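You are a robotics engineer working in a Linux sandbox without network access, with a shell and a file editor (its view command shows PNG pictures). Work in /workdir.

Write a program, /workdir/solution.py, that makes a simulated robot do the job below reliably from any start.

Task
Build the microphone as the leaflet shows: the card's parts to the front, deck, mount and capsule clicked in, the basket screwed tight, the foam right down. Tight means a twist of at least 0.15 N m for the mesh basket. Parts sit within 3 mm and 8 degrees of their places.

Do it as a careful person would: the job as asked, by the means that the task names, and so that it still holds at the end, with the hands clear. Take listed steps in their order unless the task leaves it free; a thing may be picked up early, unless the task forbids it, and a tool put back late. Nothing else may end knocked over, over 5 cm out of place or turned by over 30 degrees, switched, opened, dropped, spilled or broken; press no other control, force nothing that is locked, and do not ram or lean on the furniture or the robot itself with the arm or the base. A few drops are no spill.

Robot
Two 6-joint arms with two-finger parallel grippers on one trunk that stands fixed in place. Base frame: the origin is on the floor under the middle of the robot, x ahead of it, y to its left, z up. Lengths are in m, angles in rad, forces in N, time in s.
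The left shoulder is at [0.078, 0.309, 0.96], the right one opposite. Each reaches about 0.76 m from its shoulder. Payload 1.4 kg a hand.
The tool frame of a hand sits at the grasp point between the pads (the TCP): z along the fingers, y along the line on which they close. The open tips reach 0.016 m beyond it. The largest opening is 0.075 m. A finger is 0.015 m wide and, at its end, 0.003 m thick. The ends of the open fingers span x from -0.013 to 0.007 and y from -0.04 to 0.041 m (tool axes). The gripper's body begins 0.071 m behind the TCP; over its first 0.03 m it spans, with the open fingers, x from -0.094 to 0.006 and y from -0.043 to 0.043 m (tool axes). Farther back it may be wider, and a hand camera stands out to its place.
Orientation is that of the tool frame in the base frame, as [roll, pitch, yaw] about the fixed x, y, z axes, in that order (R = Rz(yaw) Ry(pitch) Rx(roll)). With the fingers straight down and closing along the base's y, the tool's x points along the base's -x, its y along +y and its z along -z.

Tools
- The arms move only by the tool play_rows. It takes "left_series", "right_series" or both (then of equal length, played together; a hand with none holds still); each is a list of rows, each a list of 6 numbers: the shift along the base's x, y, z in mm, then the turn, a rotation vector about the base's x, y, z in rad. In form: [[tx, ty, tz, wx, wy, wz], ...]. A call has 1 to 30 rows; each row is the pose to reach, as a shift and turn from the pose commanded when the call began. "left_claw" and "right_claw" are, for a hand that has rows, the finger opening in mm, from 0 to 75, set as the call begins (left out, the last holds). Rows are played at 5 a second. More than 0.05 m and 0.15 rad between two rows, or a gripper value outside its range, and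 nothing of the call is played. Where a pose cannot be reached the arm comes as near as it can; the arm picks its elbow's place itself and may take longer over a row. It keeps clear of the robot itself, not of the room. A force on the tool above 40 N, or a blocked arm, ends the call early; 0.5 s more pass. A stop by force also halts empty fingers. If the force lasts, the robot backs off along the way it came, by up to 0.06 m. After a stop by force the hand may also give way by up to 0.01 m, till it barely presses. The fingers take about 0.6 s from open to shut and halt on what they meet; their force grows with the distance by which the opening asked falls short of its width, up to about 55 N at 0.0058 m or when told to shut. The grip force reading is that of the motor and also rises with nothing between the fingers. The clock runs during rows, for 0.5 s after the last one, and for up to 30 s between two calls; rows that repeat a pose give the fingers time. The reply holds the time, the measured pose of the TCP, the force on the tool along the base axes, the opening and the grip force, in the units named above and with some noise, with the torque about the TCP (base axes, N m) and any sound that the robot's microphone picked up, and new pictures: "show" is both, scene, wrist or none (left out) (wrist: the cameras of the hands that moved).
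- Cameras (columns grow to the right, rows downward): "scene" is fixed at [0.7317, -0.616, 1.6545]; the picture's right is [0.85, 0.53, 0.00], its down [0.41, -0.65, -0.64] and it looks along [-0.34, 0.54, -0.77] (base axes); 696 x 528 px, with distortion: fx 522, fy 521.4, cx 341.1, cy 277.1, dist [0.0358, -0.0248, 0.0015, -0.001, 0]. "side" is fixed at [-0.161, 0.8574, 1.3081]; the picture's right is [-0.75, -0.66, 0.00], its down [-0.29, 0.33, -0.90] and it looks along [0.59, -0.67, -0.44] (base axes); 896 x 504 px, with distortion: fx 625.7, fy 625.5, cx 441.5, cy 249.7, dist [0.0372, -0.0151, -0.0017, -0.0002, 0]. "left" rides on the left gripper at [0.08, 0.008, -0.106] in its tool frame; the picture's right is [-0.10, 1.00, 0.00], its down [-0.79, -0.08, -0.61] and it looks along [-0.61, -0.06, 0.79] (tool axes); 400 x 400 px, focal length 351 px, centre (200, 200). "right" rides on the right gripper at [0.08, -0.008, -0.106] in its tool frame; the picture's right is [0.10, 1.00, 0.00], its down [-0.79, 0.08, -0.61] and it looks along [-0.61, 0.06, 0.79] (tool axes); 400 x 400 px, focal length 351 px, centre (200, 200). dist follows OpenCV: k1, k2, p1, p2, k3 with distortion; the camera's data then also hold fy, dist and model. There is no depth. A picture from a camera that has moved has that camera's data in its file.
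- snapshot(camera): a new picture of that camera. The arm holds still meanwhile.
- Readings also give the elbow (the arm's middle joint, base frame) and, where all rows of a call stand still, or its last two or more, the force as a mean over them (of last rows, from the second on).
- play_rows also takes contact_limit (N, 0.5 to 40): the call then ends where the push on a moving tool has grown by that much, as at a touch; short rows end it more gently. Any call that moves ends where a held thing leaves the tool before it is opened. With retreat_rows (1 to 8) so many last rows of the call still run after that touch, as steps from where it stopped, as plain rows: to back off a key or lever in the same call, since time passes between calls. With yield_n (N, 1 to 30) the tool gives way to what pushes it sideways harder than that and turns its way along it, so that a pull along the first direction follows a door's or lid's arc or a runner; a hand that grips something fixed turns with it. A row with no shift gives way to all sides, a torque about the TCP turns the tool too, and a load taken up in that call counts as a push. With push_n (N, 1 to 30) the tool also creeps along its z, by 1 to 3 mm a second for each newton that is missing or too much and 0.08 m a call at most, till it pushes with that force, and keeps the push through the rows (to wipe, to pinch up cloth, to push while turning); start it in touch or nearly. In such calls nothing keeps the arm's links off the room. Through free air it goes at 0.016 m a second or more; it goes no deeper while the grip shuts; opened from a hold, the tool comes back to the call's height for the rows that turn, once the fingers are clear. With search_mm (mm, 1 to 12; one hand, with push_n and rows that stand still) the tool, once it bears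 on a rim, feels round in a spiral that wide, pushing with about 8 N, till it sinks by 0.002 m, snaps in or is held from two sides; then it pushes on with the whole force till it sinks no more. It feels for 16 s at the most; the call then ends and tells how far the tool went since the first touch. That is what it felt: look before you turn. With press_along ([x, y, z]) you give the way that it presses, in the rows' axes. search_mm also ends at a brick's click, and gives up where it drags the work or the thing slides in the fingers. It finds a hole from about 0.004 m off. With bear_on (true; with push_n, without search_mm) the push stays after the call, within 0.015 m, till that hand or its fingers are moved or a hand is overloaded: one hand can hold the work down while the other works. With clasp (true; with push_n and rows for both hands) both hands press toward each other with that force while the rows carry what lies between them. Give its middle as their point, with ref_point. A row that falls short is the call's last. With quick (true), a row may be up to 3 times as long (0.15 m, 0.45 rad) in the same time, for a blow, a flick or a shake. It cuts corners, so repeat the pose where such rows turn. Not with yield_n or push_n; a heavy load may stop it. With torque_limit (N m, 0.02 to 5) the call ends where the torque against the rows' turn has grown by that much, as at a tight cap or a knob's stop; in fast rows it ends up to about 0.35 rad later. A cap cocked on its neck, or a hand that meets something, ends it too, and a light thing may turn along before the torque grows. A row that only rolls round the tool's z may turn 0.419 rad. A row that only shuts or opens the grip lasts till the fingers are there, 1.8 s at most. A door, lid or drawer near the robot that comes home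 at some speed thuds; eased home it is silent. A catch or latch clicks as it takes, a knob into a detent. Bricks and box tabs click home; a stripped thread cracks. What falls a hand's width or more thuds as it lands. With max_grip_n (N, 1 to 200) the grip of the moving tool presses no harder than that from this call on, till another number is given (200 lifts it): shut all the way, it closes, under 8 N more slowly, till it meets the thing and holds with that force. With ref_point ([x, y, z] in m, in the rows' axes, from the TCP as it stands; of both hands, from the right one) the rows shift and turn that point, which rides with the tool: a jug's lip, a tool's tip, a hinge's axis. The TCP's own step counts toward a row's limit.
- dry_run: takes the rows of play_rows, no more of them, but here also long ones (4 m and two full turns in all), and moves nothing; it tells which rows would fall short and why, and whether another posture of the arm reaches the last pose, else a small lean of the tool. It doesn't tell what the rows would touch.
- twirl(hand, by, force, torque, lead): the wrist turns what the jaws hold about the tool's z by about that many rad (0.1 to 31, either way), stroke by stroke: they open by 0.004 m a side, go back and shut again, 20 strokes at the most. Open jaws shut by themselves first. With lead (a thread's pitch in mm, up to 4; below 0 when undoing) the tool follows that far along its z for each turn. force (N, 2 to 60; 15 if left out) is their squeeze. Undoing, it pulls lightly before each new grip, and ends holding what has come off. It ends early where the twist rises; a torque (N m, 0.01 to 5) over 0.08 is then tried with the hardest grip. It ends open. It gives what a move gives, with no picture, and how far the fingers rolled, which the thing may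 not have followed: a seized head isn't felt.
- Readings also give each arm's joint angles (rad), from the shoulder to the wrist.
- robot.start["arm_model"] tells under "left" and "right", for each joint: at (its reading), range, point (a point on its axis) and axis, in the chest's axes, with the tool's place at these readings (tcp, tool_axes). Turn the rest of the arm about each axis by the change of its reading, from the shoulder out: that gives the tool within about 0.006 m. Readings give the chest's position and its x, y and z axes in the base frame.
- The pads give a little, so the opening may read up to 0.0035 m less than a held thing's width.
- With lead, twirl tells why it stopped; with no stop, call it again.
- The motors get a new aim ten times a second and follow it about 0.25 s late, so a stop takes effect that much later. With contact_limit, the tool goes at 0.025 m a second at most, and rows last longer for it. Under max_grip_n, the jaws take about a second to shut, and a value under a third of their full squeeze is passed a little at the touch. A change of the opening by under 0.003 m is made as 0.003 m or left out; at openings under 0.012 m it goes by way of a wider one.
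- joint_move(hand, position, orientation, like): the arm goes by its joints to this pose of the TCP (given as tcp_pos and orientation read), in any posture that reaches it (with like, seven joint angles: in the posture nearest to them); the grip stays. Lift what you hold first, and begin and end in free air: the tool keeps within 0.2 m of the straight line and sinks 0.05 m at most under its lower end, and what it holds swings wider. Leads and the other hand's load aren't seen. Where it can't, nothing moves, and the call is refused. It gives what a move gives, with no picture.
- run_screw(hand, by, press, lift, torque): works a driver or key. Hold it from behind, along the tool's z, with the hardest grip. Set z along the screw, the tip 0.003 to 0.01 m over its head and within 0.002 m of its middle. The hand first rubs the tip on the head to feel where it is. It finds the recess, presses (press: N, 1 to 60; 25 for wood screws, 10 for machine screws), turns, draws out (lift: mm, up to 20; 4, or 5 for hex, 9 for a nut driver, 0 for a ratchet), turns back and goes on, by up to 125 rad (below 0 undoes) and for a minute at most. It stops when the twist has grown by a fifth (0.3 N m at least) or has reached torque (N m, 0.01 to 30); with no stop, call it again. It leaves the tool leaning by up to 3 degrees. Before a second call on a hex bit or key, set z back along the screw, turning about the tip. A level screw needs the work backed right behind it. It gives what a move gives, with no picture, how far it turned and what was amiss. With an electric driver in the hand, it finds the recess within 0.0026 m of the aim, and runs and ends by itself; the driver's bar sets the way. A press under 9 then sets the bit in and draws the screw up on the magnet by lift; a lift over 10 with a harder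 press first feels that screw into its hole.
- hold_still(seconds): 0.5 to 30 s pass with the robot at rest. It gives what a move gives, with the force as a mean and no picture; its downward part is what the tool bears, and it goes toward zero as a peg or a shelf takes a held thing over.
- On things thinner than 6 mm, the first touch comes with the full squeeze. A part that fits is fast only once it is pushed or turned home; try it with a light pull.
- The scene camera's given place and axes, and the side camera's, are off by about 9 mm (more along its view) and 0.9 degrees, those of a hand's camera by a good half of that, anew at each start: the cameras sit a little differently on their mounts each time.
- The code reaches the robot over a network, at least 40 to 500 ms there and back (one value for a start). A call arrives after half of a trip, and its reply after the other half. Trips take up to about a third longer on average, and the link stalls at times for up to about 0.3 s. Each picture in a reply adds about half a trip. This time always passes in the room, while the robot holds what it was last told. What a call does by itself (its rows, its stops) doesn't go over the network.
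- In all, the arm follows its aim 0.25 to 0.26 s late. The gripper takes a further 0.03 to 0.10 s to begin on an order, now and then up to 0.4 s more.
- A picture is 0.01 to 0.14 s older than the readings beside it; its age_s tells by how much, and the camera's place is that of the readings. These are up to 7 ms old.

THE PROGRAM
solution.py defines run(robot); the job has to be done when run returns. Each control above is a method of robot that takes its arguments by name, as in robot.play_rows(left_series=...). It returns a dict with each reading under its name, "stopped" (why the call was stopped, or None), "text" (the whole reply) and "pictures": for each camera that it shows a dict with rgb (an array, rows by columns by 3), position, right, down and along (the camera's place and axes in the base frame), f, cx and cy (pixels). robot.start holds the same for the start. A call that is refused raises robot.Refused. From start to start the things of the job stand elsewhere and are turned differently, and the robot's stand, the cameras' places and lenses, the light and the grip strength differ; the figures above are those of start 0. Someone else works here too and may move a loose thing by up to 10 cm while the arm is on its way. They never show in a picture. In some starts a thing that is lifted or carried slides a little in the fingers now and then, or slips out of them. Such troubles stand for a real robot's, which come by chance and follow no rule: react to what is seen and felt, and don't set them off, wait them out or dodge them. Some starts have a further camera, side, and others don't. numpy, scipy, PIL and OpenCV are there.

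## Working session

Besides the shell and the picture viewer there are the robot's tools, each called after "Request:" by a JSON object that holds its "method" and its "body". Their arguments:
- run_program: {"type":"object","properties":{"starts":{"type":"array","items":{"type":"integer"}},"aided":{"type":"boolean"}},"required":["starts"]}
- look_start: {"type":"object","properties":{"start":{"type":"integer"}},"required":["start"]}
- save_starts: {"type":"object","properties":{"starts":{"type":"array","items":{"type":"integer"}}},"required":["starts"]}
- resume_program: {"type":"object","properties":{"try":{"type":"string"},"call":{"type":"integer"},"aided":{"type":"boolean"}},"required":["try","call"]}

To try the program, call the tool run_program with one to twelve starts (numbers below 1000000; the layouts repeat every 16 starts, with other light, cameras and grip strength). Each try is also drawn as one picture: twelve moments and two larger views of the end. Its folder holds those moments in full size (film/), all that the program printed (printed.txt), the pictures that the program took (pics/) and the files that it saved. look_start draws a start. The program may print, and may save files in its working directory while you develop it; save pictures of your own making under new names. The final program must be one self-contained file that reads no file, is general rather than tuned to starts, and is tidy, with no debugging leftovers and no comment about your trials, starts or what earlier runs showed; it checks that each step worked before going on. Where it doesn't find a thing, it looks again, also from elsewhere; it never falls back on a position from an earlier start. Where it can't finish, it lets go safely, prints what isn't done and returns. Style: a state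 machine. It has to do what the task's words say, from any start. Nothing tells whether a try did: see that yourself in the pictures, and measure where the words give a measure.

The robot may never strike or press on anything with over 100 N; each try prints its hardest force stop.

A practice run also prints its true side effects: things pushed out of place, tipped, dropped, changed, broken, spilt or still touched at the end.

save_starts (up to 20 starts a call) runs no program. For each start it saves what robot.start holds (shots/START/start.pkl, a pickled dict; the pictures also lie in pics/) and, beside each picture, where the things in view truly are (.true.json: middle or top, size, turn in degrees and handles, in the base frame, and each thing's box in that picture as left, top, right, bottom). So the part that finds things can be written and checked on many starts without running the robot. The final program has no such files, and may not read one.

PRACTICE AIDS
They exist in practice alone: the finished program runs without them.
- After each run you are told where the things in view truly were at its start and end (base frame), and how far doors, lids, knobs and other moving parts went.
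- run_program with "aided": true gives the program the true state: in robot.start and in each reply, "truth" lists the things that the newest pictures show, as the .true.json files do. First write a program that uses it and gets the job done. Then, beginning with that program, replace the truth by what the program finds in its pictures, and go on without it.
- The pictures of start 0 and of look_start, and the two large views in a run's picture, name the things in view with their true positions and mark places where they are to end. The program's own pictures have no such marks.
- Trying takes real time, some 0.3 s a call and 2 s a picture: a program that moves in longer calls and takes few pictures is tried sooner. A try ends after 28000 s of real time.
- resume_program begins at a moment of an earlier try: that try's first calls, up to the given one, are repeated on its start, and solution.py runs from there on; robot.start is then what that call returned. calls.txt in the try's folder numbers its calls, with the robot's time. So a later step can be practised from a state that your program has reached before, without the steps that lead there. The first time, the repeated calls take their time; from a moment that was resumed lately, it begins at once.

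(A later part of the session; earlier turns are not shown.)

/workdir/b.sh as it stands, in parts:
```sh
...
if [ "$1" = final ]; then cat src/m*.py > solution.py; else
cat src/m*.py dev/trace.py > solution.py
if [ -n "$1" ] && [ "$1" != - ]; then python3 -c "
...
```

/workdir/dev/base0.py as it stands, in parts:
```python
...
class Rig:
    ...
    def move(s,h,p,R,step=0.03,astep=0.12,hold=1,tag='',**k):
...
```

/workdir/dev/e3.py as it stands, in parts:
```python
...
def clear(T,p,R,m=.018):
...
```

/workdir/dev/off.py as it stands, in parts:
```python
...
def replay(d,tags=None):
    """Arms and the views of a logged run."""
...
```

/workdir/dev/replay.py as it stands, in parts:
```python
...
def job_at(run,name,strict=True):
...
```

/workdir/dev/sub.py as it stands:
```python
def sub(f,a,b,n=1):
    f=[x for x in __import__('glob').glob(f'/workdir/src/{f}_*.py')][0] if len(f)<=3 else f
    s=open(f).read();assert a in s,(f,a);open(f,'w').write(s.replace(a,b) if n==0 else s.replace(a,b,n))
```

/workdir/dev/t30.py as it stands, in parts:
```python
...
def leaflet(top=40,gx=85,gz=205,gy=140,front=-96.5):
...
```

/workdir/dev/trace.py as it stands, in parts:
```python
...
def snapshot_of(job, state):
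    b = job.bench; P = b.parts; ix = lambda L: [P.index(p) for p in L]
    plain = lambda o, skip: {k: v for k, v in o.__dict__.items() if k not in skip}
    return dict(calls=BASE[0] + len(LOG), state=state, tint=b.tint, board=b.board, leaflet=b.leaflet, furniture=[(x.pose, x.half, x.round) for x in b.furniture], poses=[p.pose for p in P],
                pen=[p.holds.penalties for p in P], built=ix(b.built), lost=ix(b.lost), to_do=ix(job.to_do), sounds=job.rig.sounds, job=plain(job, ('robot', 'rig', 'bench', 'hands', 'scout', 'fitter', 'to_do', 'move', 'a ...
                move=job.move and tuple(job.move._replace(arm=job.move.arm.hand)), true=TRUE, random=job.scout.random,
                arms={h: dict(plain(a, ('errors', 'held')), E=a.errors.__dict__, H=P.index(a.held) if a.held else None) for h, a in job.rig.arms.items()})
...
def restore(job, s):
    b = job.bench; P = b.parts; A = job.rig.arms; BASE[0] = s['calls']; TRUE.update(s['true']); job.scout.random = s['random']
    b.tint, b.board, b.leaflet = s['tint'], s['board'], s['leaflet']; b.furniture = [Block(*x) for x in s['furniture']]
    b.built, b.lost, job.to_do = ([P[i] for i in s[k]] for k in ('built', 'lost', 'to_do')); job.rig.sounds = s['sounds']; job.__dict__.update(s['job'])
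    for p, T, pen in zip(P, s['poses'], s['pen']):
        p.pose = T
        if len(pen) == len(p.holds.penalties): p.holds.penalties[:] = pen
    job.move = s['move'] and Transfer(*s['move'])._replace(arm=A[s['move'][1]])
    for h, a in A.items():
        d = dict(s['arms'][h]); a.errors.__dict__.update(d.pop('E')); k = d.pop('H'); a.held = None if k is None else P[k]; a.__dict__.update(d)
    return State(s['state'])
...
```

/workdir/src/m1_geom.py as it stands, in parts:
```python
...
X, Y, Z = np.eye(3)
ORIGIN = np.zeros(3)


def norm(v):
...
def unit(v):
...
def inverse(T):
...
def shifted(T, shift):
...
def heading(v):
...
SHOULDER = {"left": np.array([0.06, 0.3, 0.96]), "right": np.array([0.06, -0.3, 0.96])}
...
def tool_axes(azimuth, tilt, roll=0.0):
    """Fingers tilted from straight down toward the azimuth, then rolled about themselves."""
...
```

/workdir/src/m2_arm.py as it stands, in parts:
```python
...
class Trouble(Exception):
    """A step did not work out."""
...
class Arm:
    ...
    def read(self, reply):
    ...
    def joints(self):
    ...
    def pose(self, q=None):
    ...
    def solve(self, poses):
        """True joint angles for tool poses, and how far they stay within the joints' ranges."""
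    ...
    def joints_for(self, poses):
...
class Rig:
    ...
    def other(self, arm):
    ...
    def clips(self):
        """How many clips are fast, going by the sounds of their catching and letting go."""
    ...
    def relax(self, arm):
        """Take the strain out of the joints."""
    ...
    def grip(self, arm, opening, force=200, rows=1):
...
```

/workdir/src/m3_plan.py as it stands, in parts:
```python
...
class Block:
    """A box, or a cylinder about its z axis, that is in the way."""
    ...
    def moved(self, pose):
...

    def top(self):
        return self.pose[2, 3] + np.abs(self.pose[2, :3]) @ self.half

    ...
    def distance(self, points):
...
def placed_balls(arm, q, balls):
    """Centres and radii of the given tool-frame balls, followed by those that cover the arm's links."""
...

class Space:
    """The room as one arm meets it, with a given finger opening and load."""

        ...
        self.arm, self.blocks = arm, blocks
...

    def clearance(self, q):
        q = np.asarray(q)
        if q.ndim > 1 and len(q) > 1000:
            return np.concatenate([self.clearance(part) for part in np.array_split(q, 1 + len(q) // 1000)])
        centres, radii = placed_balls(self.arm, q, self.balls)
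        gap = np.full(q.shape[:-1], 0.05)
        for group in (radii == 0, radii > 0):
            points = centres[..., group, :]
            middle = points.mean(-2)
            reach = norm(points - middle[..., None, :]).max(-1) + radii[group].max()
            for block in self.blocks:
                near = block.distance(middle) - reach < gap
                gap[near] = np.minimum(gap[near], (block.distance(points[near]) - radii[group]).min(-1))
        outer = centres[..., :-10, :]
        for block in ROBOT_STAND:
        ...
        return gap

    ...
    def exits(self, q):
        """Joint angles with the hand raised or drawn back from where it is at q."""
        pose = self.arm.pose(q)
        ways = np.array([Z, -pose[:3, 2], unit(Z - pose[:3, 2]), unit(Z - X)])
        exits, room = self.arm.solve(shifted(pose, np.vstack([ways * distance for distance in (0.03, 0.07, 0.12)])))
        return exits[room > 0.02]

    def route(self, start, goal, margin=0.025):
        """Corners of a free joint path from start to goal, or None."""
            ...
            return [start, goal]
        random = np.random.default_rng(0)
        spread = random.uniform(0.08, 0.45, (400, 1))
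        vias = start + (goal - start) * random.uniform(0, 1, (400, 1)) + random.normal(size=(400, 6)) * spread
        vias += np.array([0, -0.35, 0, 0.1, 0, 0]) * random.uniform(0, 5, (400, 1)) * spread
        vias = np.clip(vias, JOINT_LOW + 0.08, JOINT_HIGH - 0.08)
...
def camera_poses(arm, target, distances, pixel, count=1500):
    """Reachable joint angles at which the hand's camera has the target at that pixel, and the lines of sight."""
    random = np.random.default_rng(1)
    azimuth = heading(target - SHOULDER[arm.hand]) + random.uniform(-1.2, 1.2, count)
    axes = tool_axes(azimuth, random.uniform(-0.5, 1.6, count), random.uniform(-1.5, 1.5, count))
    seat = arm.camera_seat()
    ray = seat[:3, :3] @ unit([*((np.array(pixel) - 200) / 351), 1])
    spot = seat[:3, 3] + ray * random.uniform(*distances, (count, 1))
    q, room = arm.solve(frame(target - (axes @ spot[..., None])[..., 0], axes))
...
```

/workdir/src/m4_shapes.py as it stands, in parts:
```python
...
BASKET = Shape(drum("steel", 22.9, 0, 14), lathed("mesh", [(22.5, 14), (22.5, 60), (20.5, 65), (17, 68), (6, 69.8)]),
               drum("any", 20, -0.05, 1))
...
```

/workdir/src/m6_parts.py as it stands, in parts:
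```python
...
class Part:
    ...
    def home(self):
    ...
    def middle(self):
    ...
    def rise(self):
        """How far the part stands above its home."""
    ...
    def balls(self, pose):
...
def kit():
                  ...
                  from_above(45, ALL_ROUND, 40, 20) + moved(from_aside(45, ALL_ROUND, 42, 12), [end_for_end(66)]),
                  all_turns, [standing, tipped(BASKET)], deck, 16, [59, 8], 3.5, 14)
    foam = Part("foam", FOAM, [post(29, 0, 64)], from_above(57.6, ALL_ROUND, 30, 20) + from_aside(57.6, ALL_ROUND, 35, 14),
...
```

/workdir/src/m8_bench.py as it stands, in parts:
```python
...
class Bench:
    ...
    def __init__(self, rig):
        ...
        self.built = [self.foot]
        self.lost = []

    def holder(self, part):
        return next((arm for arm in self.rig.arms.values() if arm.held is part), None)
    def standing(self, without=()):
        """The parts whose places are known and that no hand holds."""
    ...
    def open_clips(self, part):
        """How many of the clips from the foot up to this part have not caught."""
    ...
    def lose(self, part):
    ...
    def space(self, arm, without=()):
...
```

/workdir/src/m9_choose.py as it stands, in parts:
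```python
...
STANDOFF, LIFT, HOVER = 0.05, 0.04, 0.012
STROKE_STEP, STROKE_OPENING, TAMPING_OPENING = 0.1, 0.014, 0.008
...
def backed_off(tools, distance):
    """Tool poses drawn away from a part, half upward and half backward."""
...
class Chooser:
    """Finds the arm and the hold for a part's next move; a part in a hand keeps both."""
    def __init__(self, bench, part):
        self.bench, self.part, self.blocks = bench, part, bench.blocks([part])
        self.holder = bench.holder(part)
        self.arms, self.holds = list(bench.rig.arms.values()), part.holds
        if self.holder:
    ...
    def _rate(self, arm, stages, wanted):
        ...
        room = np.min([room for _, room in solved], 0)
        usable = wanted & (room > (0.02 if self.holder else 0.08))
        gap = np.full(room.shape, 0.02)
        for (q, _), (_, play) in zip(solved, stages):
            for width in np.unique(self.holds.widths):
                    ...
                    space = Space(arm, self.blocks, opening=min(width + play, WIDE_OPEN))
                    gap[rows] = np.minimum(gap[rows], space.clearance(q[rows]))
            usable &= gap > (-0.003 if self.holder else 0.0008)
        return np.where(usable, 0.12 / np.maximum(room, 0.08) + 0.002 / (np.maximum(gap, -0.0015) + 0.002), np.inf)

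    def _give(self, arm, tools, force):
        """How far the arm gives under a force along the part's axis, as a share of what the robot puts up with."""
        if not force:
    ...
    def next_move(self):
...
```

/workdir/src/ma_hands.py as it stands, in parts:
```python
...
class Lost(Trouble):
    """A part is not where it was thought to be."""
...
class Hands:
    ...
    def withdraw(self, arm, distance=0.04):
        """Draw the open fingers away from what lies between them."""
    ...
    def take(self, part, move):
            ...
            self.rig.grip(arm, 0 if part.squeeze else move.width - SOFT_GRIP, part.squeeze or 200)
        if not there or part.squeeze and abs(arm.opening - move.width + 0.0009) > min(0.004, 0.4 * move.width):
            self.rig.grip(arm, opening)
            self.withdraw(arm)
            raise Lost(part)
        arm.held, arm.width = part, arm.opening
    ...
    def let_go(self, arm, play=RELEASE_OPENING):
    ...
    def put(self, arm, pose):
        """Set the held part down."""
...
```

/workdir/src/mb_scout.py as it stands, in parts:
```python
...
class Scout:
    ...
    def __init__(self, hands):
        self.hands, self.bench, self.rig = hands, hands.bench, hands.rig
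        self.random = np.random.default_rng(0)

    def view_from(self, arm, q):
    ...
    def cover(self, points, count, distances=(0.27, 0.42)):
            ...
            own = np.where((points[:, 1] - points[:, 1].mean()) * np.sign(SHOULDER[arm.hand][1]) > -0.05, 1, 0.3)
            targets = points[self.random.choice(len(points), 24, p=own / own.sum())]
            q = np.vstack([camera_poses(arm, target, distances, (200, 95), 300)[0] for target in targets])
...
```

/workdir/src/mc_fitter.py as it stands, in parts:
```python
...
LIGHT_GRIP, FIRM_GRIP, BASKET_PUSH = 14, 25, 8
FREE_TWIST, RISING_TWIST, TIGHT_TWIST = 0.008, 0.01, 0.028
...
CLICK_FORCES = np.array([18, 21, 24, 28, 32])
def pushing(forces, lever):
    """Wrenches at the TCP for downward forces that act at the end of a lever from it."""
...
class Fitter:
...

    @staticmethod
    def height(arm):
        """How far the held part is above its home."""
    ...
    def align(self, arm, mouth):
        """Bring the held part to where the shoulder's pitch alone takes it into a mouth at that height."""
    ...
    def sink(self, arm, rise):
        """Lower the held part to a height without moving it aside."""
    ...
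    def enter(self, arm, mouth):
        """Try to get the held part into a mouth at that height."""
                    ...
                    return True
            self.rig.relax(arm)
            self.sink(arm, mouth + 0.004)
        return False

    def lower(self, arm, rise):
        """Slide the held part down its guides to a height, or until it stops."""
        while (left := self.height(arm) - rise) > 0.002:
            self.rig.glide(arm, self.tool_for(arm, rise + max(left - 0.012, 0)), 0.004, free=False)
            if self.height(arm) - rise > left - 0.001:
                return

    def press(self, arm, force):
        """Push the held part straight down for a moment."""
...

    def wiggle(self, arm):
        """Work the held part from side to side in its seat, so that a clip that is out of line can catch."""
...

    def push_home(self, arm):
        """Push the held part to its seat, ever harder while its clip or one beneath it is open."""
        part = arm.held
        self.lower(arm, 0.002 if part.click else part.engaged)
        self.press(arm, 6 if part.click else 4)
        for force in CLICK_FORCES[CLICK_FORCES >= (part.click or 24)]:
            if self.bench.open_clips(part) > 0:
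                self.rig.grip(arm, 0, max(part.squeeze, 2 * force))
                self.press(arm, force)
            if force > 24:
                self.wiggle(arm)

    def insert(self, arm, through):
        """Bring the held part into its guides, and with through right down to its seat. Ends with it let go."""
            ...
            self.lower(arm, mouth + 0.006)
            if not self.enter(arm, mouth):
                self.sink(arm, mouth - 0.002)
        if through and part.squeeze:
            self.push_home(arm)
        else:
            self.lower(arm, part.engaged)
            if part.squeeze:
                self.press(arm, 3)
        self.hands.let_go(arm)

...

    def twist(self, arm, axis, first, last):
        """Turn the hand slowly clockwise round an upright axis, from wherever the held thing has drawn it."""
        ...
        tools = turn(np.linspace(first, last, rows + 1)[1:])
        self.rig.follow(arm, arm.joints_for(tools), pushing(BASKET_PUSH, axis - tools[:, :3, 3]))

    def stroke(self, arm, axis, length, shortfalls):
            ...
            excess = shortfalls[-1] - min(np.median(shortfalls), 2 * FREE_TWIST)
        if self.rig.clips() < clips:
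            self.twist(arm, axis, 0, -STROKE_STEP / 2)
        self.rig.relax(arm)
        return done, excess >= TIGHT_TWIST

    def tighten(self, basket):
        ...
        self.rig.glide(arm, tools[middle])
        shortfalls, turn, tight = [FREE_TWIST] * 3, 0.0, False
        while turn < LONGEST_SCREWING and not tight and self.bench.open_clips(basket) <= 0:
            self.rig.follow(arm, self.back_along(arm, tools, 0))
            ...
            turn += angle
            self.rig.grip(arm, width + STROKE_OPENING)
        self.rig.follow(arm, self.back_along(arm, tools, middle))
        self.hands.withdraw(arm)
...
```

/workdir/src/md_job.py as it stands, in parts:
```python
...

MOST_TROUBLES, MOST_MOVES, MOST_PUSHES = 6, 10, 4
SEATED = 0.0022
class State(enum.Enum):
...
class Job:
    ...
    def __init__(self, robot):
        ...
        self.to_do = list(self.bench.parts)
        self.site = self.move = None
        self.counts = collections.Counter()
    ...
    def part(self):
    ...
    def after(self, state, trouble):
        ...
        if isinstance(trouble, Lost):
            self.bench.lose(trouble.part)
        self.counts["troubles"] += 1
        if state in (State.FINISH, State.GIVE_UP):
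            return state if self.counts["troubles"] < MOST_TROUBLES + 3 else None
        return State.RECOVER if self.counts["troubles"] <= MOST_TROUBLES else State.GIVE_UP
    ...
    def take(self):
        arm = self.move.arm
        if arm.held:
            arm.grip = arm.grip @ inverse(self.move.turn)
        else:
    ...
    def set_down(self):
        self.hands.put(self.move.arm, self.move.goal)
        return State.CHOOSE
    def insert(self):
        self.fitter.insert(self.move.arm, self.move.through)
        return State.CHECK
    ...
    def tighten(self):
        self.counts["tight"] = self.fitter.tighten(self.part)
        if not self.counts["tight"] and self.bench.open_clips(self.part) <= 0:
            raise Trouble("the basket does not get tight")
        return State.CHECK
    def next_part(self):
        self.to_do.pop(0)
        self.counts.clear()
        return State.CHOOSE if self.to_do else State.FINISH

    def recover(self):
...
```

```bash
cd /workdir && export OMP_NUM_THREADS=1; cat > /tmp/a.py <<'EOF'
exec(open('/workdir/dev/replay.py').read().split("if __name__")[0])
job,st=job_at('030_start2','0159_take',False)
b=job.bench;m=job.move;arm=m.arm;part=job.part
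np.set_printoptions(precision=2,suppress=True,linewidth=200)
print([p.name for p in b.lost],[(p.name,p.middle().round(3)) for p in b.parts],b.leaflet[:3,3])
blocks=b.blocks();names=['furn%d'%k for k in range(len(b.furniture))]+[p.name for p in b.standing() for _ in p.hull]+['lost']*9
def why(q):
    sp=b.space(arm);c,rad=placed_balls(arm,q,sp.balls)
    g=min((float((bl.distance(c)-rad).min()),k,int((bl.distance(c)-rad).argmin())) for k,bl in enumerate(blocks))
    print(q,arm.pose(q)[:3,3],arm.pose(q)[:3,2],f'{sp.clearance(q[None])[0]*1e3:.1f} gap{g[0]*1e3:.1f} {names[g[1]]}',(sp.balls[g[2]]*1e3 if g[2]<len(sp.balls) else ('link',g[2]-len(sp.balls))))
for mv in (m,Chooser(b,part).next_move()):
    g=arm.joints_for(backed_off(part.pose@inverse(mv.turn)@mv.hold,STANDOFF))
    why(arm.joints());why(g)
    for e in b.space(arm).exits(g): why(e)
    t=time.time();print(b.space(arm).route(arm.joints(),g),time.time()-t)
EOF
python3 /tmp/a.py
```

```text
[] [('foot', array([ 0.4 , -0.  ,  0.83])), ('card', array([ 0.4 , -0.  ,  0.86])), ('tube', array([0.53, 0.36, 0.78])), ('deck', array([0.48, 0.22, 0.78])), ('mount', array([0.39, 0.22, 0.78])), ('capsule', array([ 0.41, -0.16,  0.77])), ('basket', array([ 0.48, -0.14,  0.8 ])), ('foam', array([ 0.48, -0.21,  0.8 ]))] [0.45 0.57 0.76]
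[ 0.36 -0.22  1.93  1.34  0.03  0.36] [0.24 0.38 1.  ] [ 0.1   0.   -0.99] 50.0 gap118.1 furn11 [-93.    55.75 -50.     0.  ]
[-0.14  0.92  1.17  1.1  -0.34  1.44] [0.53 0.33 0.84] [ 0.    0.34 -0.94] 19.9 gap19.9 furn8 [-93.    55.75 -50.     0.  ]
[-0.14  0.89  1.11  1.2  -0.34  1.44] [0.53 0.33 0.87] [ 0.    0.34 -0.94] 11.8 gap11.8 furn10 [  85.22    7.3  -115.77   28.  ]
[-0.16  0.9   1.1   1.21 -0.34  1.42] [0.53 0.32 0.87] [ 0.    0.34 -0.94] 13.0 gap13.0 furn10 [  85.22    7.3  -115.77   28.  ]
[-0.15  0.89  1.1   1.21 -0.34  1.43] [0.53 0.33 0.87] [ 0.    0.34 -0.94] 12.2 gap12.2 furn10 [  85.22    7.3  -115.77   28.  ]
[-0.14  0.8   1.3   1.1  -0.34  1.43] [0.51 0.33 0.86] [ 0.    0.34 -0.94] -2.2 gap-2.2 furn10 [  85.22    7.3  -115.77   28.  ]
[-0.14  0.86  0.99  1.34 -0.34  1.44] [0.53 0.33 0.91] [ 0.    0.34 -0.94] 11.7 gap11.7 furn10 [  85.22    7.3  -115.77   28.  ]
[-0.19  0.89  0.95  1.37 -0.34  1.39] [0.53 0.31 0.9 ] [ 0.    0.34 -0.94] 11.3 gap11.3 furn10 [  85.22    7.3  -115.77   28.  ]
[-0.16  0.88  0.97  1.36 -0.34  1.41] [0.53 0.32 0.91] [ 0.    0.34 -0.94] 11.6 gap11.6 furn10 [  85.22    7.3  -115.77   28.  ]
[-0.15  0.66  1.43  1.12 -0.34  1.42] [0.48 0.33 0.89] [ 0.    0.34 -0.94] -27.2 gap-27.2 furn10 [  85.22    7.3  -115.77   28.  ]
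[-0.17  0.49  1.55  1.17 -0.34  1.41] [0.44 0.33 0.92] [ 0.    0.34 -0.94] 19.4 gap19.4 furn10 [  6.8  -32.05  16.2    0.  ]
[array([ 0.36, -0.22,  1.93,  1.34,  0.03,  0.36]), array([-0.53,  0.32,  1.57,  1.1 ,  0.51,  1.31]), array([-0.14,  0.92,  1.17,  1.1 , -0.34,  1.44])] 8.565739154815674
[ 0.36 -0.22  1.93  1.34  0.03  0.36] [0.24 0.38 1.  ] [ 0.1   0.   -0.99] 50.0 gap118.1 furn11 [-93.    55.75 -50.     0.  ]
[-0.14  0.92  1.17  1.1  -0.34  1.44] [0.53 0.33 0.84] [ 0.    0.34 -0.94] 19.9 gap19.9 furn8 [-93.    55.75 -50.     0.  ]
[-0.14  0.89  1.11  1.2  -0.34  1.44] [0.53 0.33 0.87] [ 0.    0.34 -0.94] 11.8 gap11.8 furn10 [  85.22    7.3  -115.77   28.  ]
[-0.16  0.9   1.1   1.21 -0.34  1.42] [0.53 0.32 0.87] [ 0.    0.34 -0.94] 13.0 gap13.0 furn10 [  85.22    7.3  -115.77   28.  ]
[-0.15  0.89  1.1   1.21 -0.34  1.43] [0.53 0.33 0.87] [ 0.    0.34 -0.94] 12.2 gap12.2 furn10 [  85.22    7.3  -115.77   28.  ]
[-0.14  0.8   1.3   1.1  -0.34  1.43] [0.51 0.33 0.86] [ 0.    0.34 -0.94] -2.2 gap-2.2 furn10 [  85.22    7.3  -115.77   28.  ]
[-0.14  0.86  0.99  1.34 -0.34  1.44] [0.53 0.33 0.91] [ 0.    0.34 -0.94] 11.7 gap11.7 furn10 [  85.22    7.3  -115.77   28.  ]
[-0.19  0.89  0.95  1.37 -0.34  1.39] [0.53 0.31 0.9 ] [ 0.    0.34 -0.94] 11.3 gap11.3 furn10 [  85.22    7.3  -115.77   28.  ]
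[-0.16  0.88  0.97  1.36 -0.34  1.41] [0.53 0.32 0.91] [ 0.    0.34 -0.94] 11.6 gap11.6 furn10 [  85.22    7.3  -115.77   28.  ]
[-0.15  0.66  1.43  1.12 -0.34  1.42] [0.48 0.33 0.89] [ 0.    0.34 -0.94] -27.2 gap-27.2 furn10 [  85.22    7.3  -115.77   28.  ]
[-0.17  0.49  1.55  1.17 -0.34  1.41] [0.44 0.33 0.92] [ 0.    0.34 -0.94] 19.4 gap19.4 furn10 [  6.8  -32.05  16.2    0.  ]
[array([ 0.36, -0.22,  1.93,  1.34,  0.03,  0.36]), array([-0.53,  0.32,  1.57,  1.1 ,  0.51,  1.31]), array([-0.14,  0.92,  1.17,  1.1 , -0.34,  1.44])] 8.689356565475464
```

```bash
cd /workdir && export OMP_NUM_THREADS=1; cat > /tmp/e2.py <<'EOF'
exec(open('dev/sub.py').read())
# routing
sub('m3','''        ways = np.array([Z, -pose[:3, 2], unit(Z - pose[:3, 2]), unit(Z - X)])
        exits, room = self.arm.solve(shifted(pose, np.vstack([ways * distance for distance in (0.03, 0.07, 0.12)])))
        return exits[room > 0.02]''','''        ways = unit([Z, -pose[:3, 2], Z - pose[:3, 2], Z - X, Z + 1.5 * Y, Z - 1.5 * Y])
        exits, room = self.arm.solve(shifted(pose, np.vstack([ways * distance for distance in (0.03, 0.07, 0.13)])))
        exits = exits[room > 0.02]
        return exits[self.clearance(exits) > min(self.clearance(q[None])[0] - 0.002, 0.012)]''')
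sub('m3','''        random = np.random.default_rng(0)
        spread = random.uniform(0.08, 0.45, (400, 1))
        vias = start + (goal - start) * random.uniform(0, 1, (400, 1)) + random.normal(size=(400, 6)) * spread
        vias += np.array([0, -0.35, 0, 0.1, 0, 0]) * random.uniform(0, 5, (400, 1)) * spread''','''        spread = RANDOM.uniform(0.08, 0.45, (400, 1))
        vias = start + (goal - start) * RANDOM.uniform(0, 1, (400, 1)) + RANDOM.normal(size=(400, 6)) * spread
        vias += np.array([0, -0.35, 0, 0.1, 0, 0]) * RANDOM.uniform(0, 5, (400, 1)) * spread''')
sub('m3','''    random = np.random.default_rng(1)
    azimuth = heading(target - SHOULDER[arm.hand]) + random.uniform(-1.2, 1.2, count)
    axes = tool_axes(azimuth, random.uniform(-0.5, 1.6, count), random.uniform(-1.5, 1.5, count))''','''    azimuth = heading(target - SHOULDER[arm.hand]) + RANDOM.uniform(-1.2, 1.2, count)
    axes = tool_axes(azimuth, RANDOM.uniform(-0.5, 1.6, count), RANDOM.uniform(-1.5, 1.5, count))''')
sub('m3','ray * random.uniform(*distances','ray * RANDOM.uniform(*distances')
sub('m1','''ORIGIN = np.zeros(3)
''','''ORIGIN = np.zeros(3)
RANDOM = np.random.default_rng(0)
''')
sub('mb','''        self.random = np.random.default_rng(0)
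''','')
sub('mb','self.random.choice','RANDOM.choice')
sub('m3','''    def top(self):''','''    def padded(self, margin):
        return Block(self.pose, self.half + margin, self.round)

    def top(self):''')
# failed attempts
sub('m8','''        self.lost = []
''','''        self.lost = []
        self.failures = []
''')
sub('m8','''    @staticmethod
    def load(arm):''','''    def bystanders(self, part):
        """The blocks of all that a hand has no business to come close to while it moves a part."""
        loose_parts = self.standing([part, *self.built])
        return self.furniture[2:] + [block.moved(other.pose) for other in loose_parts for block in other.hull]

    def failures_near(self, arm, tools):
        """How many attempts of this arm have gone wrong with its tool in much the same poses."""
        return sum((hand == arm.hand) & (norm((tools - tool)[..., :2, 3]) < 0.015)
                   & ((tools[..., :3, :3] * tool[:3, :3]).sum((-1, -2)) > 1 + 2 * np.cos(0.27)) for hand, tool in self.failures)

    @staticmethod
    def load(arm):''')
sub('m9','''        self.bench, self.part, self.blocks = bench, part, bench.blocks([part])
''','''        self.bench, self.part, self.blocks = bench, part, bench.blocks([part])
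        self.bystanders = bench.bystanders(part)
''')
sub('m9','''        usable = wanted & (room > (0.02 if self.holder else 0.08))
        gap = np.full(room.shape, 0.02)
''','''        failures = self.bench.failures_near(arm, stages[0][0])
        usable = wanted & (room > (0.02 if self.holder else 0.08)) & (failures < 3)
        gap, berth = np.full((2, *room.shape), 0.02)
''')
sub('m9','''                    gap[rows] = np.minimum(gap[rows], space.clearance(q[rows]))
            usable &= gap > (-0.003 if self.holder else 0.0008)
        return np.where(usable, 0.12 / np.maximum(room, 0.08) + 0.002 / (np.maximum(gap, -0.0015) + 0.002), np.inf)''','''                    gap[rows] = np.minimum(gap[rows], space.clearance(q[rows]))
                    rows &= gap > -0.003
                    berth[rows] = np.minimum(berth[rows], space.gap(q[rows], self.bystanders))
            usable &= gap > (-0.003 if self.holder else 0.0008)
        cramp = 0.002 / (np.maximum(gap, -0.0015) + 0.002) + 0.01 / np.maximum(berth, 0.001)
        return np.where(usable, 0.12 / np.maximum(room, 0.08) + cramp + 4 * failures, np.inf)''')
sub('m3','''    def clearance(self, q):
        q = np.asarray(q)
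        if q.ndim > 1 and len(q) > 1000:
            return np.concatenate([self.clearance(part) for part in np.array_split(q, 1 + len(q) // 1000)])
        centres, radii = placed_balls(self.arm, q, self.balls)
        gap = np.full(q.shape[:-1], 0.05)
        for group in (radii == 0, radii > 0):
            points = centres[..., group, :]
            middle = points.mean(-2)
            reach = norm(points - middle[..., None, :]).max(-1) + radii[group].max()
            for block in self.blocks:
                near = block.distance(middle) - reach < gap
                gap[near] = np.minimum(gap[near], (block.distance(points[near]) - radii[group]).min(-1))
        outer''','''    def gap(self, q, blocks):
        """How far the arm stays from these blocks."""
        return gap_between(*placed_balls(self.arm, q, self.balls), blocks)

    def clearance(self, q):
        """How far the arm stays from everything, the robot itself included."""
        q = np.asarray(q)
        if q.ndim > 1 and len(q) > 1000:
            return np.concatenate([self.clearance(part) for part in np.array_split(q, 1 + len(q) // 1000)])
        centres, radii = placed_balls(self.arm, q, self.balls)
        gap = gap_between(centres, radii, self.blocks)
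        outer''')
sub('m3','''class Space:''','''def gap_between(centres, radii, blocks):
    """The least distance between balls and blocks, up to 5 cm."""
    gap = np.full(centres.shape[:-2], 0.05)
    for group in (radii == 0, radii > 0):
        points = centres[..., group, :]
        middle = points.mean(-2)
        reach = norm(points - middle[..., None, :]).max(-1) + radii[group].max()
        for block in blocks:
            near = block.distance(middle) - reach < gap
            gap[near] = np.minimum(gap[near], (block.distance(points[near]) - radii[group]).min(-1))
    return gap


class Space:''')
sub('m3','''    def padded(self, margin):
        return Block(self.pose, self.half + margin, self.round)

''','')
# taking
sub('ma','''        if not there or part.squeeze and abs(arm.opening - move.width + 0.0009) > min(0.004, 0.4 * move.width):
            self.rig.grip(arm, opening)
            self.withdraw(arm)
            raise Lost(part)''','''        if not there or part.squeeze and abs(arm.opening - move.width + 0.0009) > min(0.004, 0.4 * move.width):
            self.rig.grip(arm, opening)
            self.withdraw(arm)
            raise Lost(part) if there else Trouble(f"the fingers do not get round the {part.name}")''')
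sub('md','MOST_TROUBLES, MOST_MOVES, MOST_PUSHES = 6, 10, 4','MOST_TROUBLES, MOST_MOVES, MOST_PUSHES = 9, 14, 4')
sub('md','''            self.bench.lose(trouble.part)
''','''            self.bench.lose(trouble.part)
        elif state in (State.TAKE, State.SET_DOWN, State.INSERT):
            self.bench.failures.append((self.move.arm.hand, self.aim))
''')
sub('md','self.site = self.move = None','self.site = self.move = self.aim = None')
sub('md','''        arm = self.move.arm
        if arm.held:''','''        arm = self.move.arm
        self.aim = self.part.pose @ inverse(self.move.turn) @ self.move.hold
        if arm.held:''')
sub('md','''        self.hands.put(self.move.arm, self.move.goal)''','''        self.aim = self.move.goal @ self.move.hold
        self.hands.put(self.move.arm, self.move.goal)''')
sub('md','''        self.fitter.insert(self.move.arm, self.move.through)''','''        self.aim = self.part.home() @ self.move.hold
        self.fitter.insert(self.move.arm, self.move.through)''')
sub('md','''        self.counts.clear()
''','''        self.counts.clear()
        self.bench.failures.clear()
''')
# basket
sub('m6','deck, 16, [59, 8], 3.5, 14)','deck, 16, [59, 5.6], 6.5, 14)')
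sub('mc','''            if not self.enter(arm, mouth):
                self.sink(arm, mouth - 0.002)
        if through and part.squeeze:
            self.push_home(arm)
        else:
            self.lower(arm, part.engaged)
            if part.squeeze:
                self.press(arm, 3)
        self.hands.let_go(arm)''','''            if mouth < part.engaged:
                self.align(arm, mouth)
                self.sink(arm, part.engaged)
            elif not self.enter(arm, mouth):
                self.sink(arm, mouth - 0.002)
        if through and part.click:
            self.push_home(arm)
        else:
            self.lower(arm, part.engaged)
            if part.click:
                self.press(arm, 3)
        self.hands.let_go(arm)''')
s=open('src/mc_fitter.py').read()
a=s.index('    def wiggle(');b=s.index('    def push_home(')
s=s[:a]+s[b:]
open('src/mc_fitter.py','w').write(s)
sub('mc','''        """Push the held part to its seat, ever harder while its clip or one beneath it is open."""
        part = arm.held
        self.lower(arm, 0.002 if part.click else part.engaged)
        self.press(arm, 6 if part.click else 4)
        for force in CLICK_FORCES[CLICK_FORCES >= (part.click or 24)]:
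            if self.bench.open_clips(part) > 0:
                self.rig.grip(arm, 0, max(part.squeeze, 2 * force))
                self.press(arm, force)
            if force > 24:
                self.wiggle(arm)
''','''        """Push the held part to its seat; one that clicks in is pushed ever harder till all the clips have caught."""
        part = arm.held
        self.lower(arm, 0.002 if part.click else part.engaged)
        self.press(arm, 6 if part.click else 3)
        for force in CLICK_FORCES[CLICK_FORCES >= part.click]:
            if part.click and self.bench.open_clips(part) > 0:
                self.rig.grip(arm, 0, max(part.squeeze, 2 * force))
                self.press(arm, force)
''')
sub('mc','''        if self.rig.clips() < clips:
            self.twist(arm, axis, 0, -STROKE_STEP / 2)
        self.rig.relax(arm)
        return done, excess >= TIGHT_TWIST
''','''        self.rig.relax(arm)
        return done, excess >= TIGHT_TWIST

    def coax(self, arm, basket, axis):
        """Turn the basket a little and let it go again, for as long as the deck's clip has not caught again."""
        for turn in (-0.05, -0.1, -0.1, 0.1, 0.1):
            if self.bench.open_clips(basket) > 0:
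                self.rig.grip(arm, 0, LIGHT_GRIP)
                self.twist(arm, axis, 0, turn, 0)
                self.rig.relax(arm)
                self.rig.grip(arm, basket.holds.widths[0] + STROKE_OPENING, rows=5)
''')
sub('mc','def twist(self, arm, axis, first, last):','def twist(self, arm, axis, first, last, push=BASKET_PUSH):')
sub('mc','pushing(BASKET_PUSH, axis - tools[:, :3, 3])','pushing(push, axis - tools[:, :3, 3])')
sub('mc','''        shortfalls, turn, tight = [FREE_TWIST] * 3, 0.0, False
''','''        self.coax(arm, basket, axis)
        shortfalls, turn, tight = [FREE_TWIST] * 3, 0.0, False
''')
sub('mc','''            self.rig.grip(arm, width + STROKE_OPENING)
        self.rig.follow''','''            self.rig.grip(arm, width + STROKE_OPENING, rows=3)
            self.coax(arm, basket, axis)
        self.rig.follow''')
sub('md','''        if self.bench.open_clips(part) > 0:
            return State.PUSH_HOME
        if part.shape is BASKET and not self.counts["tight"]:
            return State.TIGHTEN if part.rise() < part.engaged + SEATED else State.PUSH_HOME
        return State.NEXT_PART if part.rise() < SEATED else State.PUSH_HOME''','''        clipped = self.bench.open_clips(part) <= 0
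        if part.shape is BASKET and not (self.counts["tight"] and clipped):
            return State.TIGHTEN if part.rise() < part.engaged + SEATED else State.PUSH_HOME
        return State.NEXT_PART if part.rise() < SEATED and (clipped or not part.click) else State.PUSH_HOME''')
sub('md','''        if not self.counts["tight"] and self.bench.open_clips(self.part) <= 0:
            raise Trouble("the basket does not get tight")''','''        if self.bench.open_clips(self.part) > 0:
            raise Trouble("the deck has come out of its clip")
        if not self.counts["tight"]:
            raise Trouble("the basket does not get tight")''')
sub('dev/trace.py',", random=job.scout.random,",", failures=b.failures,")
sub('dev/trace.py',"; job.scout.random = s['random']","; b.failures = s.get('failures', [])")
EOF
python3 /tmp/e2.py && ./b.sh && (python3 dev/t14.py "range(0,16,2)" > /tmp/o1 2>&1 & python3 dev/t14.py "range(1,16,2)" > /tmp/o2 2>&1; wait); cat /tmp/o1 /tmp/o2 | sort -n
```

```text
 0 foot r0 r20 [ 47 -15  92] [r90] card_ r70* tube r40 deck r40* moun r30 caps r20 [r120] bask_ l90* foam r30 25
 1 foot l40 [48  0 89] [l110] card_ l90* tube l30 deck l30 moun l30 caps r30 bask_ --- foam r40 70
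 2 foot r20 l20 [ 40   0 -90] card l20 tube_ l70* deck l20 moun l20 caps_ r90* bask r30 foam r30 6
 3 foot l20 [ 36  -1 -90] card l20 tube r20 deck l10 moun_ l80* caps_ r90* bask r30 foam r30 10
 4 foot r0 [ 38 -15 -90] card r10* tube r30 deck r20 moun r10 caps_ r70* bask r20 foam r20 7
 5 foot l40 r30 [46  4 90] card_ l90* tube_ l60* deck l20 moun l20 caps_ r70* bask_ l60* foam r40 5
 6 foot l20 [ 41   1 -89] card l20 tube l20 deck l20 moun l20 [r105] caps_ l90* bask r30 foam r30 27
 7 foot r40 [50 -4 93] card_ l80* tube r30 deck l40* [l100] moun_ l90* caps r30 [r70] bask_ r50* foam r30 32
 8 foot r0 r10 [ 40 -15  89] [r60] card_ r70* tube r60* deck r30 moun r20 [r67] caps_ r60* bask r20 foam r30 26
 9 foot l30 [40 -8 92] [r80] card_ r80* tube l30 deck l20 moun_ l60* caps r20 bask_ r60* foam r30 9
10 foot r20 [45 -8 90] [r70] card_ r70* tube l40 deck l30 [l70] moun_ l60* caps r20 bask r30 foam r30 29
11 foot l20 [45 -1 91] [l110] card_ l80* tube l30 deck l20 moun l30 caps r30 bask r30 foam r30 10
12 foot r30 [ 48 -11  91] [r70] card_ r70* tube l40 deck l40* moun_ l90* caps r20 [r120] bask_ l90* foam r30 20
13 foot l20 [39  0 90] [l100] card_ l80* tube_ l50* deck l20 moun l20 caps r20 [r110] bask_ r80* foam l30 30
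14 foot r10 [36 -7 89] [l60] card_ l70* tube r20 deck l20 moun r20 caps r20 bask_ r60* foam r20 9
15 foot l20 [ 42   2 -92] card l20 tube l40 deck l20 moun_ l80* [r105] caps_ r50* [r110] bask_ r80* foam r30 34
```

Request:
{"method": "run_program", "body": {"starts": [2,3,4,8], "aided": true}}

```text
start 2: the program ran to its end; ended at 1589 s after 656 calls; force stops 0; side effects: none; picture: runs/038_start2/film.png
truly, at the start (base frame, m): microphone foot middle [0.479, 0.009, 0.833], turned 154.0 degrees; circuit card middle [0.399, 0.129, 0.802], turned -90.0 degrees; body tube middle [0.54, 0.362, 0.786], turned -1.0 degrees; foam hood middle [0.487, -0.21, 0.801], turned 17.0 degrees; capsule deck middle [0.49, 0.218, 0.78], turned -90.0 degrees; capsule mount middle [0.405, 0.219, 0.783], turned -90.0 degrees; microphone capsule middle [0.419, -0.163, 0.774], turned -123.0 degrees; mesh basket middle [0.493, -0.137, 0.804], turned -90.0 degrees; microphone leaflet middle [0.465, 0.574, 0.893], turned -94.0 degrees; disc writer verify button middle [0.63, -0.403, 0.802], slid to -0.0 (shut 0.0, open 0.002); disc writer write button middle [0.63, -0.287, 0.802], slid to -0.0 (shut 0.0, open 0.002); drum sampler erase button middle [0.635, -0.575, 0.807], slid to -0.0 (shut 0.0, open 0.002); drum sampler play button middle [0.665, -0.575, 0.807], slid to -0.0 (shut 0.0, open 0.002)
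truly, at the end (base frame, m): microphone foot middle [0.414, -0.003, 0.833], turned -92.0 degrees; circuit card middle [0.409, -0.003, 0.856], turned -92.0 degrees; body tube middle [0.415, -0.003, 0.857], turned 64.0 degrees; foam hood middle [0.414, -0.003, 0.955], turned 12.0 degrees; capsule deck middle [0.414, -0.003, 0.902], turned -92.0 degrees; capsule mount middle [0.414, -0.003, 0.916], turned -91.0 degrees; microphone capsule middle [0.414, -0.003, 0.944], turned 89.0 degrees; mesh basket middle [0.414, -0.003, 0.942], turned -112.0 degrees; microphone leaflet middle [0.465, 0.574, 0.893], turned -94.0 degrees; cable tester test button middle [0.642, 0.345, 0.807], slid to -0.0 (shut 0.0, open 0.002); disc writer verify button middle [0.63, -0.403, 0.802], slid to -0.0 (shut 0.0, open 0.002); disc writer write button middle [0.63, -0.287, 0.802], slid to -0.0 (shut 0.0, open 0.002)
truly, parts that move: disc writer verify button slides from 0 (shut) to 2 (open) mm: -0 at the start, -0 to -0 on the way, -0 at the end; disc writer write button slides from 0 (shut) to 2 (open) mm: -0 at the start, -0 to -0 on the way, -0 at the end; drum sampler erase button slides from 0 (shut) to 2 (open) mm: -0 at the start, -0 to -0 on the way, -0 at the end; drum sampler play button slides from 0 (shut) to 2 (open) mm: -0 at the start, -0 to -0 on the way, -0 at the end; cassette deck play button slides from 0 (shut) to 2 (open) mm: -0 at the start, -0 to -0 on the way, -0 at the end; cassette deck rewind button slides from 0 (shut) to 2 (open) mm: -0 at the start, -0 to -0 on the way, -0 at the end; cassette deck forward button slides from 0 (shut) to 2 (open) mm: -0 at the start, -0 to -0 on the way, -0 at the end; cassette deck stop button slides from 0 (shut) to 2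 (open) mm: -0 at the start, -0 to -0 on the way, -0 at the end
take: there is no free route
The microphone is built.

start 3: the program ran to its end; ended at 1604 s after 643 calls; force stops 0; side effects: none; picture: runs/038_start3/film.png
truly, at the start (base frame, m): microphone foot middle [0.376, -0.025, 0.833], turned 149.0 degrees; circuit card middle [0.348, 0.095, 0.802], turned -89.0 degrees; body tube middle [0.491, -0.006, 0.809], turned 98.0 degrees; foam hood middle [0.383, -0.31, 0.801], turned -147.0 degrees; capsule deck middle [0.437, 0.187, 0.78], turned -89.0 degrees; capsule mount middle [0.337, 0.198, 0.774], turned 3.0 degrees; microphone capsule middle [0.33, -0.177, 0.774], turned 137.0 degrees; mesh basket middle [0.451, -0.168, 0.804], turned -89.0 degrees; microphone kit board middle [0.402, -0.034, 0.779], turned -89.0 degrees; cassette deck dub button middle [0.595, -0.075, 0.826], slid to -0.0 (shut 0.0, open 0.002); cassette deck input knob middle [0.61, -0.145, 0.831], turned to 162.0 degrees (shut 0.0, open 270.0); cassette deck stop button middle [0.595, -0.035, 0.826], slid to -0.0 (shut 0.0, open 0.002); disc writer write button middle [0.58, -0.287, 0.802], slid to -0.0 (shut 0.0, open 0.002); cassette deck forward button middle [0.595, 0.005, 0.826], slid to -0.0 (shut 0.0, open 0.002); cassette deck rewind button middle [0.595, 0.085, 0.826], slid to -0.0 (shut 0.0, open 0.002); cassette deck play button middle [0.595, 0.045, 0.826], slid to -0.0 (shut 0.0, open 0.002)
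truly, at the end (base frame, m): microphone foot middle [0.365, -0.007, 0.833], turned -91.0 degrees; circuit card middle [0.359, -0.007, 0.856], turned -91.0 degrees; body tube middle [0.365, -0.007, 0.857], turned 115.0 degrees; foam hood middle [0.365, -0.007, 0.955], turned -176.0 degrees; capsule deck middle [0.364, -0.007, 0.902], turned -98.0 degrees; capsule mount middle [0.364, -0.007, 0.916], turned 83.0 degrees; microphone capsule middle [0.364, -0.007, 0.944], turned 82.0 degrees; mesh basket middle [0.364, -0.007, 0.942], turned -68.0 degrees; microphone leaflet middle [0.429, 0.55, 0.893], turned -89.0 degrees; disc writer verify button middle [0.58, -0.403, 0.802], slid to -0.0 (shut 0.0, open 0.002); disc writer write button middle [0.58, -0.287, 0.802], slid to -0.0 (shut 0.0, open 0.002); drum sampler erase button middle [0.585, -0.575, 0.807], slid to -0.0 (shut 0.0, open 0.002); microphone kit board middle [0.402, -0.034, 0.779], turned -89.0 degrees
truly, parts that move: cassette deck dub button slides from 0 (shut) to 2 (open) mm: -0 at the start, -0 to -0 on the way, -0 at the end; cassette deck input knob turns from 0 (shut) to 270 (open) degrees: 162 at the start, 162 to 162 on the way, 162 at the end; cassette deck stop button slides from 0 (shut) to 2 (open) mm: -0 at the start, -0 to -0 on the way, -0 at the end; disc writer write button slides from 0 (shut) to 2 (open) mm: -0 at the start, -0 to -0 on the way, -0 at the end; cassette deck forward button slides from 0 (shut) to 2 (open) mm: -0 at the start, -0 to -0 on the way, -0 at the end; cassette deck rewind button slides from 0 (shut) to 2 (open) mm: -0 at the start, -0 to -0 on the way, -0 at the end; cassette deck play button slides from 0 (shut) to 2 (open) mm: -0 at the start, -0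 to -0 on the way, -0 at the end; disc writer verify button slides from 0 (shut) to 2 (open) mm: -0 at the start, -0 to -0 on the way, -0 at the end
take: the deck is not where it was expected
take: a move ended early (out of reach)
The microphone is built.

start 4: the program ran to its end; ended at 1428 s after 557 calls; force stops 0; side effects: none; picture: runs/038_start4/film.png
truly, at the start (base frame, m): microphone foot middle [0.388, -0.217, 0.833], turned 170.0 degrees; circuit card middle [0.352, -0.055, 0.802], turned -90.0 degrees; body tube middle [0.391, 0.142, 0.8], turned 70.0 degrees; foam hood middle [0.326, -0.394, 0.801], turned -76.0 degrees; capsule deck middle [0.444, 0.035, 0.78], turned -90.0 degrees; capsule mount middle [0.359, 0.035, 0.783], turned -90.0 degrees; microphone capsule middle [0.362, -0.349, 0.774], turned -178.0 degrees; mesh basket middle [0.446, -0.321, 0.804], turned -90.0 degrees; microphone kit board middle [0.402, -0.185, 0.779], turned -90.0 degrees; cassette deck dub button middle [0.595, -0.225, 0.826], slid to -0.0 (shut 0.0, open 0.002); cassette deck input knob middle [0.61, -0.295, 0.831], turned to 162.0 degrees (shut 0.0, open 270.0); cassette deck stop button middle [0.595, -0.185, 0.826], slid to -0.0 (shut 0.0, open 0.002); cassette deck forward button middle [0.595, -0.145, 0.826], slid to -0.0 (shut 0.0, open 0.002); disc writer write button middle [0.58, -0.437, 0.802], slid to -0.0 (shut 0.0, open 0.002); cassette deck play button middle [0.595, -0.105, 0.826], slid to -0.0 (shut 0.0, open 0.002); cassette deck power switch middle [0.609, 0.01, 0.835], turned to 0.0 degrees (shut 0.0, open 50.0)
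truly, at the end (base frame, m): microphone foot middle [0.368, -0.156, 0.833], turned -92.0 degrees; circuit card middle [0.363, -0.156, 0.856], turned -92.0 degrees; body tube middle [0.368, -0.156, 0.857], turned 70.0 degrees; foam hood middle [0.369, -0.156, 0.955], turned 48.0 degrees; capsule deck middle [0.368, -0.156, 0.902], turned -93.0 degrees; capsule mount middle [0.368, -0.156, 0.916], turned -93.0 degrees; microphone capsule middle [0.368, -0.156, 0.944], turned 86.0 degrees; mesh basket middle [0.368, -0.156, 0.942], turned -37.0 degrees; microphone leaflet middle [0.409, 0.441, 0.893], turned -89.0 degrees; microphone kit board middle [0.402, -0.186, 0.779], turned -90.0 degrees; disc writer write button middle [0.58, -0.437, 0.802], slid to -0.0 (shut 0.0, open 0.002); red test lead first plug middle [0.57, 0.366, 0.766], turned 180.0 degrees; cassette deck input knob middle [0.61, -0.295, 0.831], turned to 162.0 degrees (shut 0.0, open 270.0); adapter drawer middle [0.482, 0.362, 0.638], slid to 0.0 (shut 0.0, open 0.336); cassette deck dub button middle [0.595, -0.225, 0.826], slid to -0.0 (shut 0.0, open 0.002); disc writer verify button middle [0.58, -0.553, 0.802], slid to -0.0 (shut 0.0, open 0.002)
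truly, parts that move: cassette deck dub button slides from 0 (shut) to 2 (open) mm: -0 at the start, -0 to -0 on the way, -0 at the end; cassette deck input knob turns from 0 (shut) to 270 (open) degrees: 162 at the start, 162 to 162 on the way, 162 at the end; cassette deck stop button slides from 0 (shut) to 2 (open) mm: -0 at the start, -0 to -0 on the way, -0 at the end; cassette deck forward button slides from 0 (shut) to 2 (open) mm: -0 at the start, -0 to -0 on the way, -0 at the end; disc writer write button slides from 0 (shut) to 2 (open) mm: -0 at the start, -0 to -0 on the way, -0 at the end; cassette deck play button slides from 0 (shut) to 2 (open) mm: -0 at the start, -0 to -0 on the way, -0 at the end; cassette deck power switch turns from 0 (shut) to 50 (open) degrees: 0 at the start, 0 to 0 on the way, 0 at the end; cassette deck rewind button slides from 0 (shut) to 2 (open) mm: -0 at the start, -0 to -0 on the way, -0 at the end
take: a move ended early (stopped in row 7 (right hand): the held thing left the tool; the commanded pose is now the measured one)
The microphone is built.

start 8: the program ran to its end; ended at 505 s after 164 calls; force stops 0; side effects: none; picture: runs/038_start8/film.png
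truly, at the start (base frame, m): microphone foot middle [0.408, -0.144, 0.833], turned -72.0 degrees; circuit card middle [0.402, 0.017, 0.774], turned -76.0 degrees; body tube middle [0.573, -0.081, 0.807], turned -89.0 degrees; foam hood middle [0.536, -0.515, 0.792], turned 112.0 degrees; capsule deck middle [0.5, 0.065, 0.78], turned -90.0 degrees; capsule mount middle [0.415, 0.065, 0.783], turned -90.0 degrees; microphone capsule middle [0.398, -0.31, 0.774], turned -120.0 degrees; mesh basket middle [0.505, -0.29, 0.804], turned -90.0 degrees; microphone leaflet middle [0.486, 0.381, 0.893], turned -89.0 degrees; microphone kit board middle [0.46, -0.155, 0.779], turned -90.0 degrees; cassette deck dub button middle [0.645, -0.225, 0.826], slid to -0.0 (shut 0.0, open 0.002); cassette deck stop button middle [0.645, -0.185, 0.826], slid to -0.0 (shut 0.0, open 0.002); cassette deck forward button middle [0.645, -0.145, 0.826], slid to -0.0 (shut 0.0, open 0.002); cassette deck input knob middle [0.66, -0.295, 0.831], turned to 162.0 degrees (shut 0.0, open 270.0); cassette deck play button middle [0.645, -0.105, 0.826], slid to -0.0 (shut 0.0, open 0.002); red test lead first plug middle [0.62, 0.366, 0.766], turned 180.0 degrees
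truly, at the end (base frame, m): microphone foot middle [0.408, -0.143, 0.833], turned 90.0 degrees; circuit card middle [0.415, -0.143, 0.856], turned 90.0 degrees; body tube middle [0.573, -0.081, 0.807], turned -89.0 degrees; foam hood middle [0.536, -0.515, 0.792], turned 112.0 degrees; capsule deck middle [0.5, 0.065, 0.78], turned -90.0 degrees; capsule mount middle [0.415, 0.065, 0.783], turned -90.0 degrees; microphone capsule middle [0.398, -0.31, 0.774], turned -120.0 degrees; mesh basket middle [0.505, -0.29, 0.804], turned -90.0 degrees; microphone leaflet middle [0.486, 0.381, 0.893], turned -89.0 degrees; microphone kit board middle [0.46, -0.155, 0.779], turned -90.0 degrees; disc writer write button middle [0.63, -0.437, 0.802], slid to -0.0 (shut 0.0, open 0.002)
truly, parts that move: cassette deck dub button slides from 0 (shut) to 2 (open) mm: -0 at the start, -0 to -0 on the way, -0 at the end; cassette deck stop button slides from 0 (shut) to 2 (open) mm: -0 at the start, -0 to -0 on the way, -0 at the end; cassette deck forward button slides from 0 (shut) to 2 (open) mm: -0 at the start, -0 to -0 on the way, -0 at the end; cassette deck input knob turns from 0 (shut) to 270 (open) degrees: 162 at the start, 162 to 162 on the way, 162 at the end; cassette deck play button slides from 0 (shut) to 2 (open) mm: -0 at the start, -0 to -0 on the way, -0 at the end; adapter drawer slides from 0 (shut) to 336 (open) mm: 0 at the start, 0 to 0 on the way, 0 at the end; disc writer write button slides from 0 (shut) to 2 (open) mm: -0 at the start, -0 to -0 on the way, -0 at the end; cable tester test button slides from 0 (shut) to 2 (open) mm: -0 at the start, -0 to -0 on the way, -0 at the end
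choose: no hand has a way to move the tube
choose: no hand has a way to move the tube
choose: no hand has a way to move the tube
choose: no hand has a way to move the tube
choose: no hand has a way to move the tube
choose: no hand has a way to move the tube
choose: no hand has a way to move the tube
choose: no hand has a way to move the tube
choose: no hand has a way to move the tube
choose: no hand has a way to move the tube
Not done: tube, deck, mount, capsule, basket, foam
```

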